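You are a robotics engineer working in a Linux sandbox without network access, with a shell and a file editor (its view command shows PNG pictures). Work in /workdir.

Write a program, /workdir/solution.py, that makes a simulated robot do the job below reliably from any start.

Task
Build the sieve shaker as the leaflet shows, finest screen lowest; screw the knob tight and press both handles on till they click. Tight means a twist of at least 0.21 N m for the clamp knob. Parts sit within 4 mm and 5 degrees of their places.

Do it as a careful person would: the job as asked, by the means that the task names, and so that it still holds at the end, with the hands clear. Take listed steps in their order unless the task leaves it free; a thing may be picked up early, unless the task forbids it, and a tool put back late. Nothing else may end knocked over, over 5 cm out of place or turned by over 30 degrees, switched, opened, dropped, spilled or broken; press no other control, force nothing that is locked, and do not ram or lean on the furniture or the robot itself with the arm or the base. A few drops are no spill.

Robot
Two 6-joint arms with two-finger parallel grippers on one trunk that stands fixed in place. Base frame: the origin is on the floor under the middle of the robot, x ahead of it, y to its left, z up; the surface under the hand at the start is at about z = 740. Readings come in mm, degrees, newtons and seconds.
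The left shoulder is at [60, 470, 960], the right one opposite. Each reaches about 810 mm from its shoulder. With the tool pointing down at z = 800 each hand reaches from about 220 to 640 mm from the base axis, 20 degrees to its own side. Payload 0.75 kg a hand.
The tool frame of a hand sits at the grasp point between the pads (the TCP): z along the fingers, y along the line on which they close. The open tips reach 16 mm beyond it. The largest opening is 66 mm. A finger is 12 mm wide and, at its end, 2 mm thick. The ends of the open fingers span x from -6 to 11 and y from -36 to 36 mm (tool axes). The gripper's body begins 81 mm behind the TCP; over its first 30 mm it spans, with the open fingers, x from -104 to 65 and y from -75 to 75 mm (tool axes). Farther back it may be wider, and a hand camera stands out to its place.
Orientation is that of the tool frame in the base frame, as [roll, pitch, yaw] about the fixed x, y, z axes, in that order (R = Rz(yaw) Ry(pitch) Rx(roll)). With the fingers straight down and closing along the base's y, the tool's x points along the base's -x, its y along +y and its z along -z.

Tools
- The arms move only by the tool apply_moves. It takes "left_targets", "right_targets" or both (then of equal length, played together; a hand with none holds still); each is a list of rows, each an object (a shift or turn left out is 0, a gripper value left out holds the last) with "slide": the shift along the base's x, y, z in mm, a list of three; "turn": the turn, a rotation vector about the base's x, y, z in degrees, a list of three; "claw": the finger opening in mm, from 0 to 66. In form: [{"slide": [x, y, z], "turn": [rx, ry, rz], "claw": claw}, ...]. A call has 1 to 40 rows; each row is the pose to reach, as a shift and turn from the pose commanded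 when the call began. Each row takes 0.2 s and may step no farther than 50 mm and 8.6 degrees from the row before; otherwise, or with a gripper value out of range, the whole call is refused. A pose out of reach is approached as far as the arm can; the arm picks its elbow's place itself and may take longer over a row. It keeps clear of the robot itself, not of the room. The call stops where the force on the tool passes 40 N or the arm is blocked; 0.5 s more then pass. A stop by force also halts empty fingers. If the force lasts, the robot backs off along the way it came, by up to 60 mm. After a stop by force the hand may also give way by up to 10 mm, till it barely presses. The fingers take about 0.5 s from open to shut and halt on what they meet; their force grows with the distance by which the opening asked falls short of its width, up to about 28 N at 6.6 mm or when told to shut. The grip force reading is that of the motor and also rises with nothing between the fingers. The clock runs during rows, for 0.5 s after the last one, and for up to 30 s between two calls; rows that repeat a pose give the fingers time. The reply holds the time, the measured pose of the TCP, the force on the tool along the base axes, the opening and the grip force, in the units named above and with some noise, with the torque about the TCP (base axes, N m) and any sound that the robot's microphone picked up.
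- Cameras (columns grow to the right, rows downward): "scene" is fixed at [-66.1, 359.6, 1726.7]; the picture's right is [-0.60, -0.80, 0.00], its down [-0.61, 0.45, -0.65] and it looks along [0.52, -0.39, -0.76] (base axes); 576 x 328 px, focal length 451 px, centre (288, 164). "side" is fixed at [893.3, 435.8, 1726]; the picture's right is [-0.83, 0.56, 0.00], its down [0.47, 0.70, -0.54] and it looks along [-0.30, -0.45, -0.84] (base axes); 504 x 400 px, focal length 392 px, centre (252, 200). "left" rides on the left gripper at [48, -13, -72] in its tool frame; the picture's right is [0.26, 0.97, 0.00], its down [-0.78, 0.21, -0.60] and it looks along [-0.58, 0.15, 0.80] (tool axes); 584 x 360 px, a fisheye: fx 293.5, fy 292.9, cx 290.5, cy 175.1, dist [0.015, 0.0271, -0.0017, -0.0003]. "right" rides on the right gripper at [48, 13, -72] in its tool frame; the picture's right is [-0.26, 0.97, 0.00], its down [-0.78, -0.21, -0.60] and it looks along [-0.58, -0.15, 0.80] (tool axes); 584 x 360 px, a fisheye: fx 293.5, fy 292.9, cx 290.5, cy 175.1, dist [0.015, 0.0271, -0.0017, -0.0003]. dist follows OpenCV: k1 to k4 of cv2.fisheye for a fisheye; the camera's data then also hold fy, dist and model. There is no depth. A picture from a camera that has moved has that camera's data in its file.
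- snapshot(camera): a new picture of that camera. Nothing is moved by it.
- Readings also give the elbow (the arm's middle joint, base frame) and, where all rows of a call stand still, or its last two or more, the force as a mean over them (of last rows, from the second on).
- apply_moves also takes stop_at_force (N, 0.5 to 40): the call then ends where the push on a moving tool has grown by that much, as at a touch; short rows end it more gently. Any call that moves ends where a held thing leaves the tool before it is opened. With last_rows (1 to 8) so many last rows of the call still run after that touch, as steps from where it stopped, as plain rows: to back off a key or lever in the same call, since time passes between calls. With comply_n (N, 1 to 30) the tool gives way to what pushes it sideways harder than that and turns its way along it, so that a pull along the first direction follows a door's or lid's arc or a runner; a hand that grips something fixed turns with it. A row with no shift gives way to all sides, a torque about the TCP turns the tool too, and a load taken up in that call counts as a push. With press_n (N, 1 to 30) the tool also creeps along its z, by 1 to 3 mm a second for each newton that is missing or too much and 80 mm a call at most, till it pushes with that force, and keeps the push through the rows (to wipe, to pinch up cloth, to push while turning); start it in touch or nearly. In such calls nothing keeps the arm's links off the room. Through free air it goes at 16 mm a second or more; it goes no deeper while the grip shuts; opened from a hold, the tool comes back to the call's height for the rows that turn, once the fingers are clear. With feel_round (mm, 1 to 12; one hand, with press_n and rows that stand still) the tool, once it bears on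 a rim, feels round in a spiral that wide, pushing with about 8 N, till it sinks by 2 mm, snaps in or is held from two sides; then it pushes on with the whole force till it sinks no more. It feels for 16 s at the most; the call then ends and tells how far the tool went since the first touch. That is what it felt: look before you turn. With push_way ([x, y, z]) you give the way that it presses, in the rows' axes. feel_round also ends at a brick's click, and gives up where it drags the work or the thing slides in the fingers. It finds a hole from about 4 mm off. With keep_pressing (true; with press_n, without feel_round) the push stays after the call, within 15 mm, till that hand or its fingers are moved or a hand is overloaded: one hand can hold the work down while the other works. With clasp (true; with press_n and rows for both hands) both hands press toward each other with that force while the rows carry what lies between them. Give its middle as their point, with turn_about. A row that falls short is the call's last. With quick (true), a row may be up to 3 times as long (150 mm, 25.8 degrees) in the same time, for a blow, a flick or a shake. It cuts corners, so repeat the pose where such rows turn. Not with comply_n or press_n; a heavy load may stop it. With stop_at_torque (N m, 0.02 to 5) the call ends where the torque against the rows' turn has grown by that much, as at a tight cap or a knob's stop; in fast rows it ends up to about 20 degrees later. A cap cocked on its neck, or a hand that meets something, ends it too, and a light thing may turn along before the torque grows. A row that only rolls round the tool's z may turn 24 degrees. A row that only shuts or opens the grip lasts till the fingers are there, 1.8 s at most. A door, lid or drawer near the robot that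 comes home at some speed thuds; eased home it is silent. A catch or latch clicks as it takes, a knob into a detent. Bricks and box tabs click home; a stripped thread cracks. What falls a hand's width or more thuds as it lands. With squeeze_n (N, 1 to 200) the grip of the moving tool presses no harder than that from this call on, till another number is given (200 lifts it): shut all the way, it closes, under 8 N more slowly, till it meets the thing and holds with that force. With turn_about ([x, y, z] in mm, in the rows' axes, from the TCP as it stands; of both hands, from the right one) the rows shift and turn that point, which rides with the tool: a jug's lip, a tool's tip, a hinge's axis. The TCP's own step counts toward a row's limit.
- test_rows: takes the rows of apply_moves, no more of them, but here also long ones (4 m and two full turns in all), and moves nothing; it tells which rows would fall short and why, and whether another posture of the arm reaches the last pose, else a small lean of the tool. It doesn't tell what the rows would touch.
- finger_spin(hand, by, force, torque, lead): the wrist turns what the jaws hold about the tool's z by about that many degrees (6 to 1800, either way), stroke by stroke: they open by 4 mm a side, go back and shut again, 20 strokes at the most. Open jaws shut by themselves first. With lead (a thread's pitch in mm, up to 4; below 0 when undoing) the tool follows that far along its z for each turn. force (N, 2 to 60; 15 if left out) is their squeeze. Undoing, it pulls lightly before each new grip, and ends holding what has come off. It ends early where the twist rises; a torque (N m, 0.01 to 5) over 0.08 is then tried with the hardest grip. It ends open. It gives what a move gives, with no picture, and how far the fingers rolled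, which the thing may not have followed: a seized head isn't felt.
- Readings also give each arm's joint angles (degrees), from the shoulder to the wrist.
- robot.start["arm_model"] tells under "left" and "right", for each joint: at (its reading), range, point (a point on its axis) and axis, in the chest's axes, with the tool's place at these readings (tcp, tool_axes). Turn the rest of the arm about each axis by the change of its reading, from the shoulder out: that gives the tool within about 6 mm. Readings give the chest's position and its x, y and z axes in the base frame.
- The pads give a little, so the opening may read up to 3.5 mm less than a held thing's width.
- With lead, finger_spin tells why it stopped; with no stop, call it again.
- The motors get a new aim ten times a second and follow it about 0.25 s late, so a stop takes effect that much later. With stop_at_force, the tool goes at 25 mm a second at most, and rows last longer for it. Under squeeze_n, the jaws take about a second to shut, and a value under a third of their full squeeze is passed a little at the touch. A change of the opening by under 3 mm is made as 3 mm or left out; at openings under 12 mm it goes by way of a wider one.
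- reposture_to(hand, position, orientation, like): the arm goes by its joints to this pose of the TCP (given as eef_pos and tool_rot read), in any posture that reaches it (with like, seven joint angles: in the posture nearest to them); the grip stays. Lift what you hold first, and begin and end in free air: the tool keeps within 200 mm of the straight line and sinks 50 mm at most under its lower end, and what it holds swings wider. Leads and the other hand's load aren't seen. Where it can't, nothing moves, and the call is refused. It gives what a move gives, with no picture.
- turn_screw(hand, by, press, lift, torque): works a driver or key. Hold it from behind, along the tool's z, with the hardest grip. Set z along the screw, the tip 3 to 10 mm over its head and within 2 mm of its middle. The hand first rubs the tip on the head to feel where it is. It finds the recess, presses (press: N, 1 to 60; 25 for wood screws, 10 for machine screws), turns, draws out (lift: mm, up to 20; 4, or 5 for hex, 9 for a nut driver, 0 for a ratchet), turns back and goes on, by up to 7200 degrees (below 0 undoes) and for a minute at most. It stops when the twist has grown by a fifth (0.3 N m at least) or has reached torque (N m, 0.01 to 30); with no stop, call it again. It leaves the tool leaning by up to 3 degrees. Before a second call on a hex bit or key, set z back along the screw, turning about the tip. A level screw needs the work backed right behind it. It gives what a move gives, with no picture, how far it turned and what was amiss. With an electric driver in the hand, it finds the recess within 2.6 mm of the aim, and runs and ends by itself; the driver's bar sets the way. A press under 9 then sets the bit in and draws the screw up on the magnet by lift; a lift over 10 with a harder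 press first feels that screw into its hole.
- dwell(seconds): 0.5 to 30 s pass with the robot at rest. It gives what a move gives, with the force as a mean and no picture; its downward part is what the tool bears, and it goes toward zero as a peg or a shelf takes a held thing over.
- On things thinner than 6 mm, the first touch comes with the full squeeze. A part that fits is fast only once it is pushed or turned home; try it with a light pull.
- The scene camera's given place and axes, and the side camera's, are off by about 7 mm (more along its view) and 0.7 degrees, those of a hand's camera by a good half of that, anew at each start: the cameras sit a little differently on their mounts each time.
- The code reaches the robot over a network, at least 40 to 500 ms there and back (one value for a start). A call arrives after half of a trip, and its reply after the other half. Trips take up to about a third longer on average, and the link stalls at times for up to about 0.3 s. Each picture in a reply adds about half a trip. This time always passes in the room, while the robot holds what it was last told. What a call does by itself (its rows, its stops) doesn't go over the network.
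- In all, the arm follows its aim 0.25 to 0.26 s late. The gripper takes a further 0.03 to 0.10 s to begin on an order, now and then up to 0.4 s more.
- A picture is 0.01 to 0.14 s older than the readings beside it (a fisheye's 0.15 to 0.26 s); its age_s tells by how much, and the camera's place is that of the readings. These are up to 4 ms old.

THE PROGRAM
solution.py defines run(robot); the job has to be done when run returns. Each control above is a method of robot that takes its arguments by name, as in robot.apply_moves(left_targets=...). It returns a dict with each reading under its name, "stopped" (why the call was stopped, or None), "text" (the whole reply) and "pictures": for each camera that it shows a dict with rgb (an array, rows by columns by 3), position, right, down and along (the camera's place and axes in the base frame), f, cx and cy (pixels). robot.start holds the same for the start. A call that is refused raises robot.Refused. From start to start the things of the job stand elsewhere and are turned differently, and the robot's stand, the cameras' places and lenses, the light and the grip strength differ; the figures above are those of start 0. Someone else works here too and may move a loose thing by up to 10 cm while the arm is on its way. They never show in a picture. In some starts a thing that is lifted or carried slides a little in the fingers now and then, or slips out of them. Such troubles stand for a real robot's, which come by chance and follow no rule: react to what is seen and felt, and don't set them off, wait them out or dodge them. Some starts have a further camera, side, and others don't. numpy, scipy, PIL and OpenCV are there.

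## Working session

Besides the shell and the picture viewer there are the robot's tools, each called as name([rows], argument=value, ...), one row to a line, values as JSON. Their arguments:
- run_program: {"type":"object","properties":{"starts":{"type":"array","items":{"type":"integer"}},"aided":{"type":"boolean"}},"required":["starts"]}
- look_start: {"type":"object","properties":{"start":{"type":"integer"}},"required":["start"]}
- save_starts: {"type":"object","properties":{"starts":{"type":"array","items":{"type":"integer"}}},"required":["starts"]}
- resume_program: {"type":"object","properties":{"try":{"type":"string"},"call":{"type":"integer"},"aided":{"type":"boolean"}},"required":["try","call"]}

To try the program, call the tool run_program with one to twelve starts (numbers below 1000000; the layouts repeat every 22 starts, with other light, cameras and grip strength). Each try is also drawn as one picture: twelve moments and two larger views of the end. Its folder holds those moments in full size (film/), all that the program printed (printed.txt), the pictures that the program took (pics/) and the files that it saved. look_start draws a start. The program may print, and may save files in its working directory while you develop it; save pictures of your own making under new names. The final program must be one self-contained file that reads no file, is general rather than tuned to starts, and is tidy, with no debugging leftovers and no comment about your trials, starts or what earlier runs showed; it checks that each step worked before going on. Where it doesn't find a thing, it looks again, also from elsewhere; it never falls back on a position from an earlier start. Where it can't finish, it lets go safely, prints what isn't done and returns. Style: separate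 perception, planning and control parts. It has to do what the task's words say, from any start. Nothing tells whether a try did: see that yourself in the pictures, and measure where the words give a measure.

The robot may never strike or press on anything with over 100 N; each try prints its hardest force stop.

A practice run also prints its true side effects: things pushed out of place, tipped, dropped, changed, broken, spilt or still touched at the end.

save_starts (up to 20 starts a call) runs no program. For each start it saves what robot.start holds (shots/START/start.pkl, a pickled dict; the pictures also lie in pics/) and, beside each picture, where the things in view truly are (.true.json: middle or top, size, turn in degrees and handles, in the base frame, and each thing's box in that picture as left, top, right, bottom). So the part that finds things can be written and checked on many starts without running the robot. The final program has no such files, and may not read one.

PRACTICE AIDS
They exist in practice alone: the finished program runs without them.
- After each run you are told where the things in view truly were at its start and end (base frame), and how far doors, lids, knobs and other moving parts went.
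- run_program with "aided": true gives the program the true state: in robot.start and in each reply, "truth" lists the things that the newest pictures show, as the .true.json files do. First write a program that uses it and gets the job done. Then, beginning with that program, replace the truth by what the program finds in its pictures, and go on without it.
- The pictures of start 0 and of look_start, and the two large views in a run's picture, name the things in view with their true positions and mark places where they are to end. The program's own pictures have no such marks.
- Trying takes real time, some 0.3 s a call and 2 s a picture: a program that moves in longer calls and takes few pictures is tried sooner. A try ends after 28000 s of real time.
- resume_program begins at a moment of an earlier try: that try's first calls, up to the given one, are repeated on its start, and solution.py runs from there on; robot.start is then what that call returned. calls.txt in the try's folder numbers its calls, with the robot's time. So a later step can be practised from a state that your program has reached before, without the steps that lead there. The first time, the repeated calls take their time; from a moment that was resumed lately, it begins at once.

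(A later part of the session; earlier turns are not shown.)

View /tmp/sheet214.png

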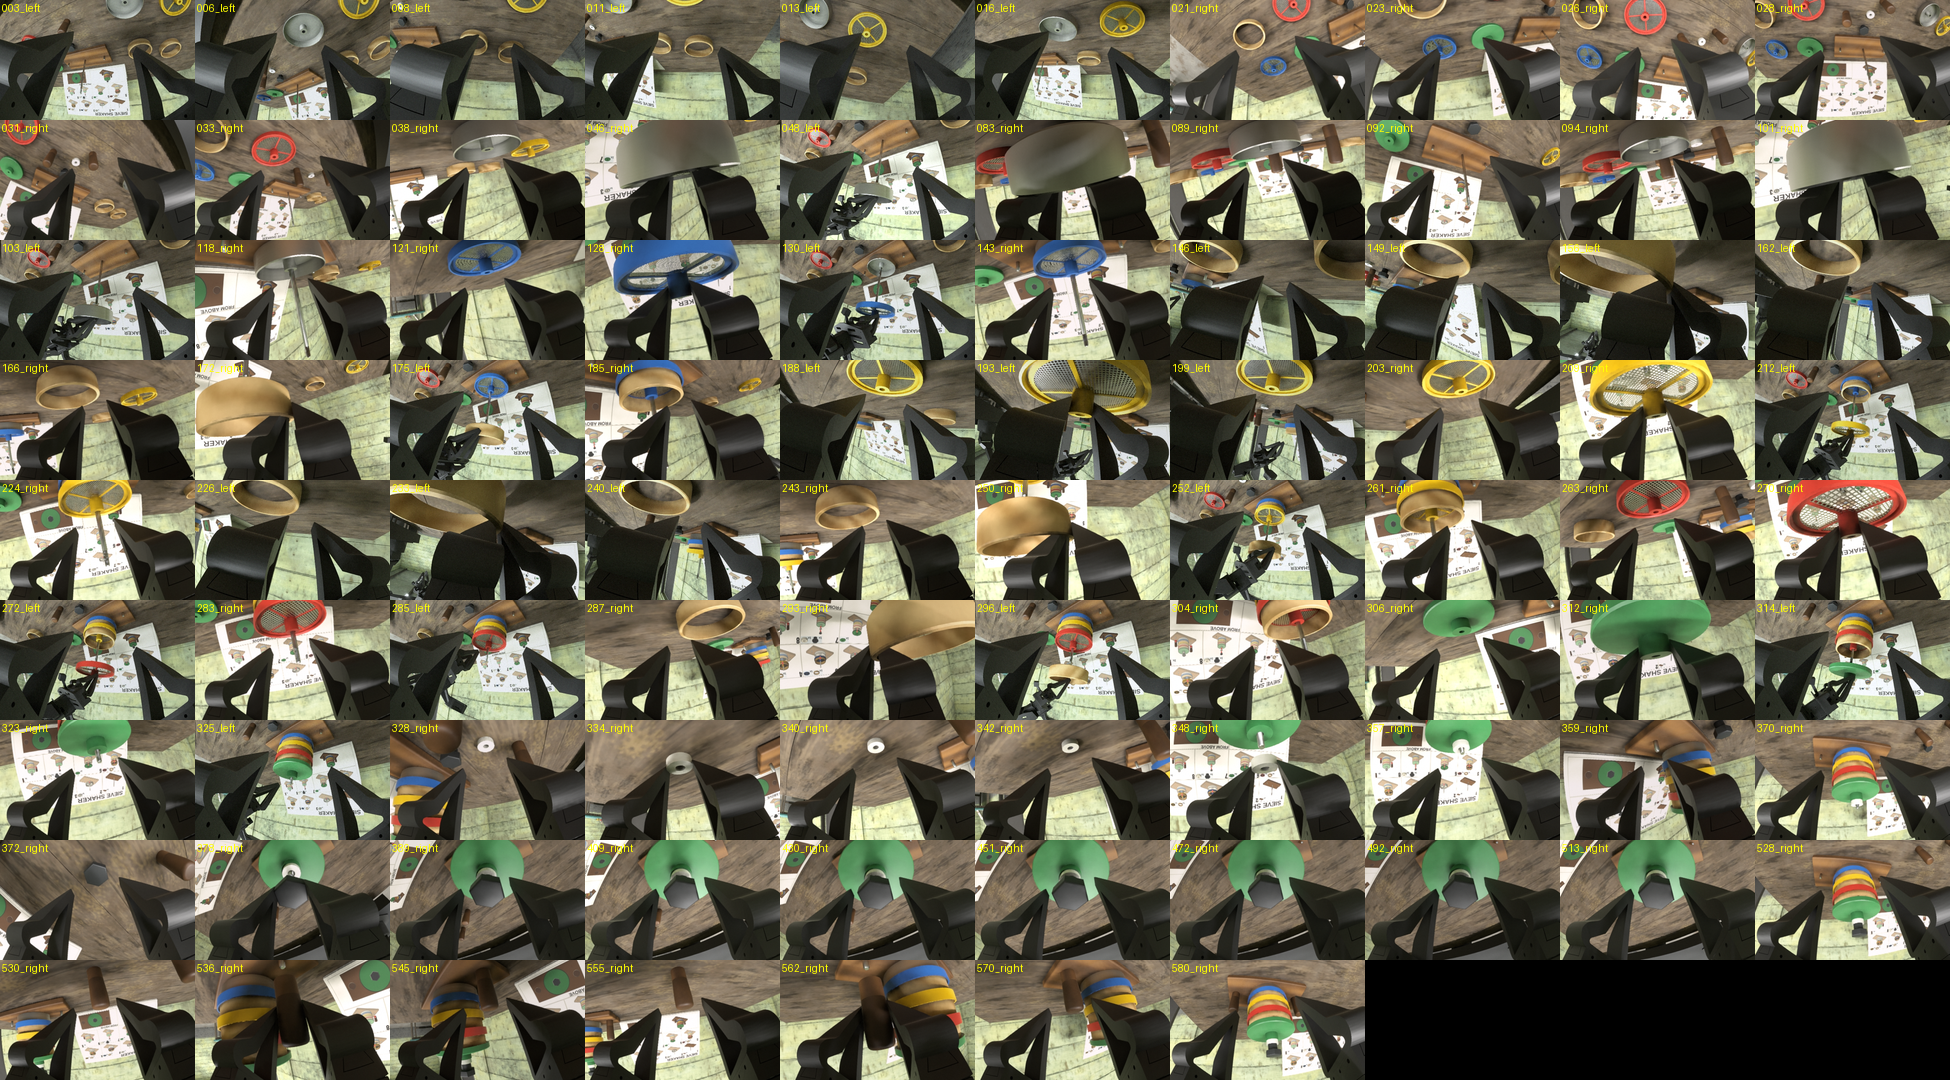

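View /tmp/sheet220.png

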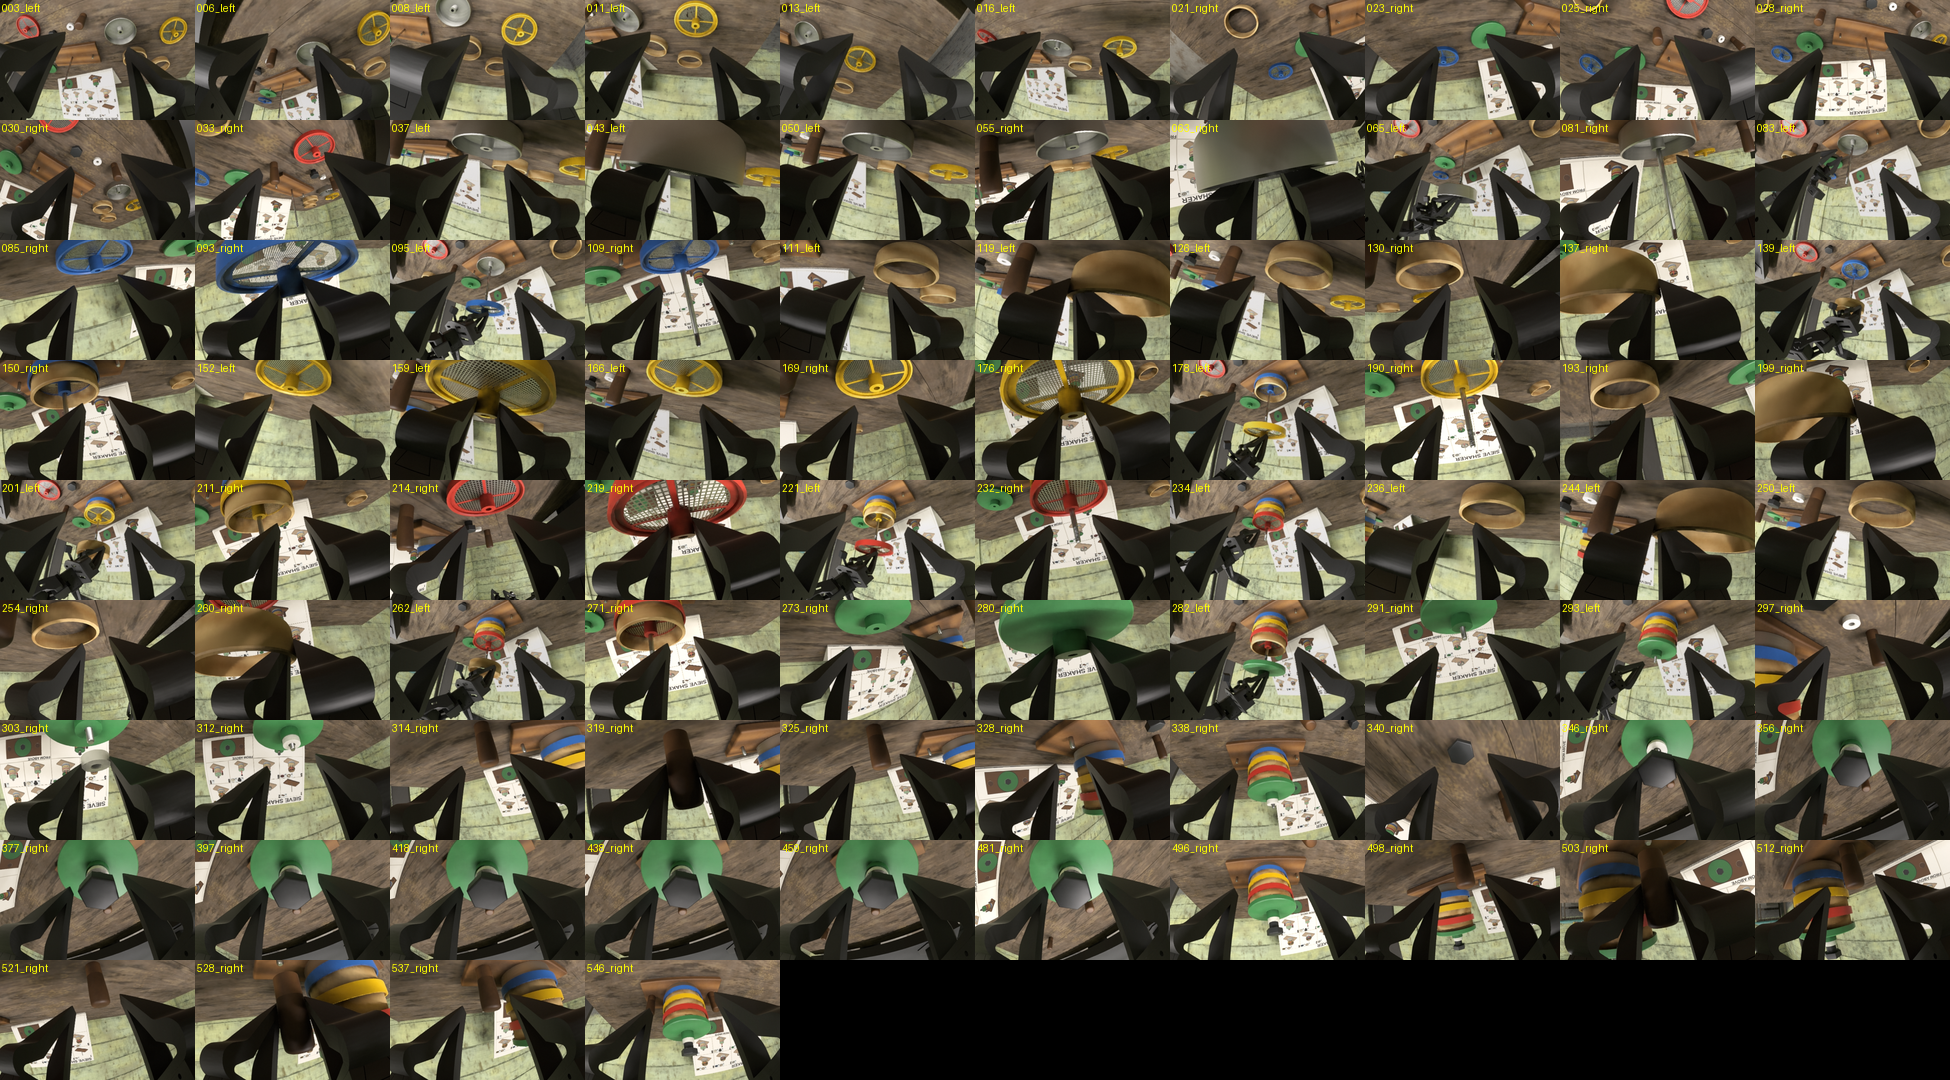

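View /tmp/sheet223.png

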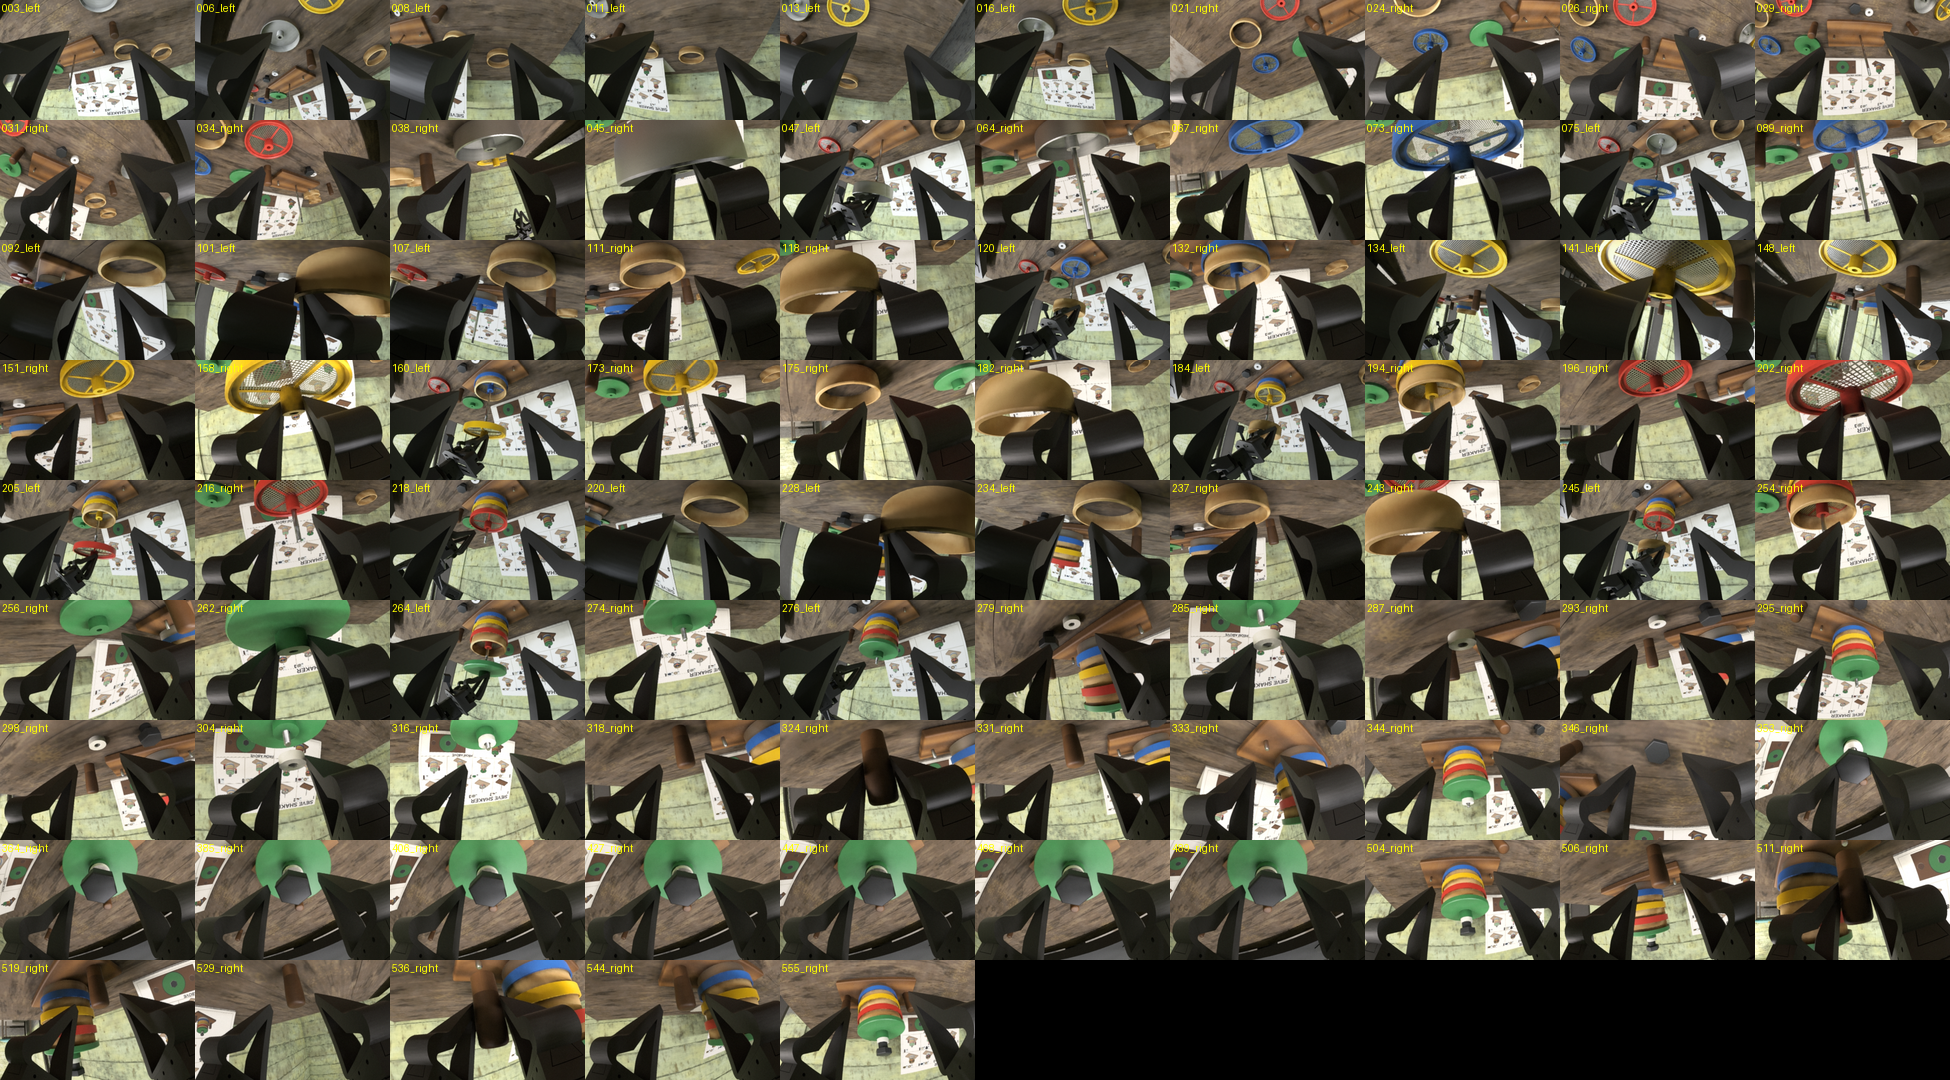

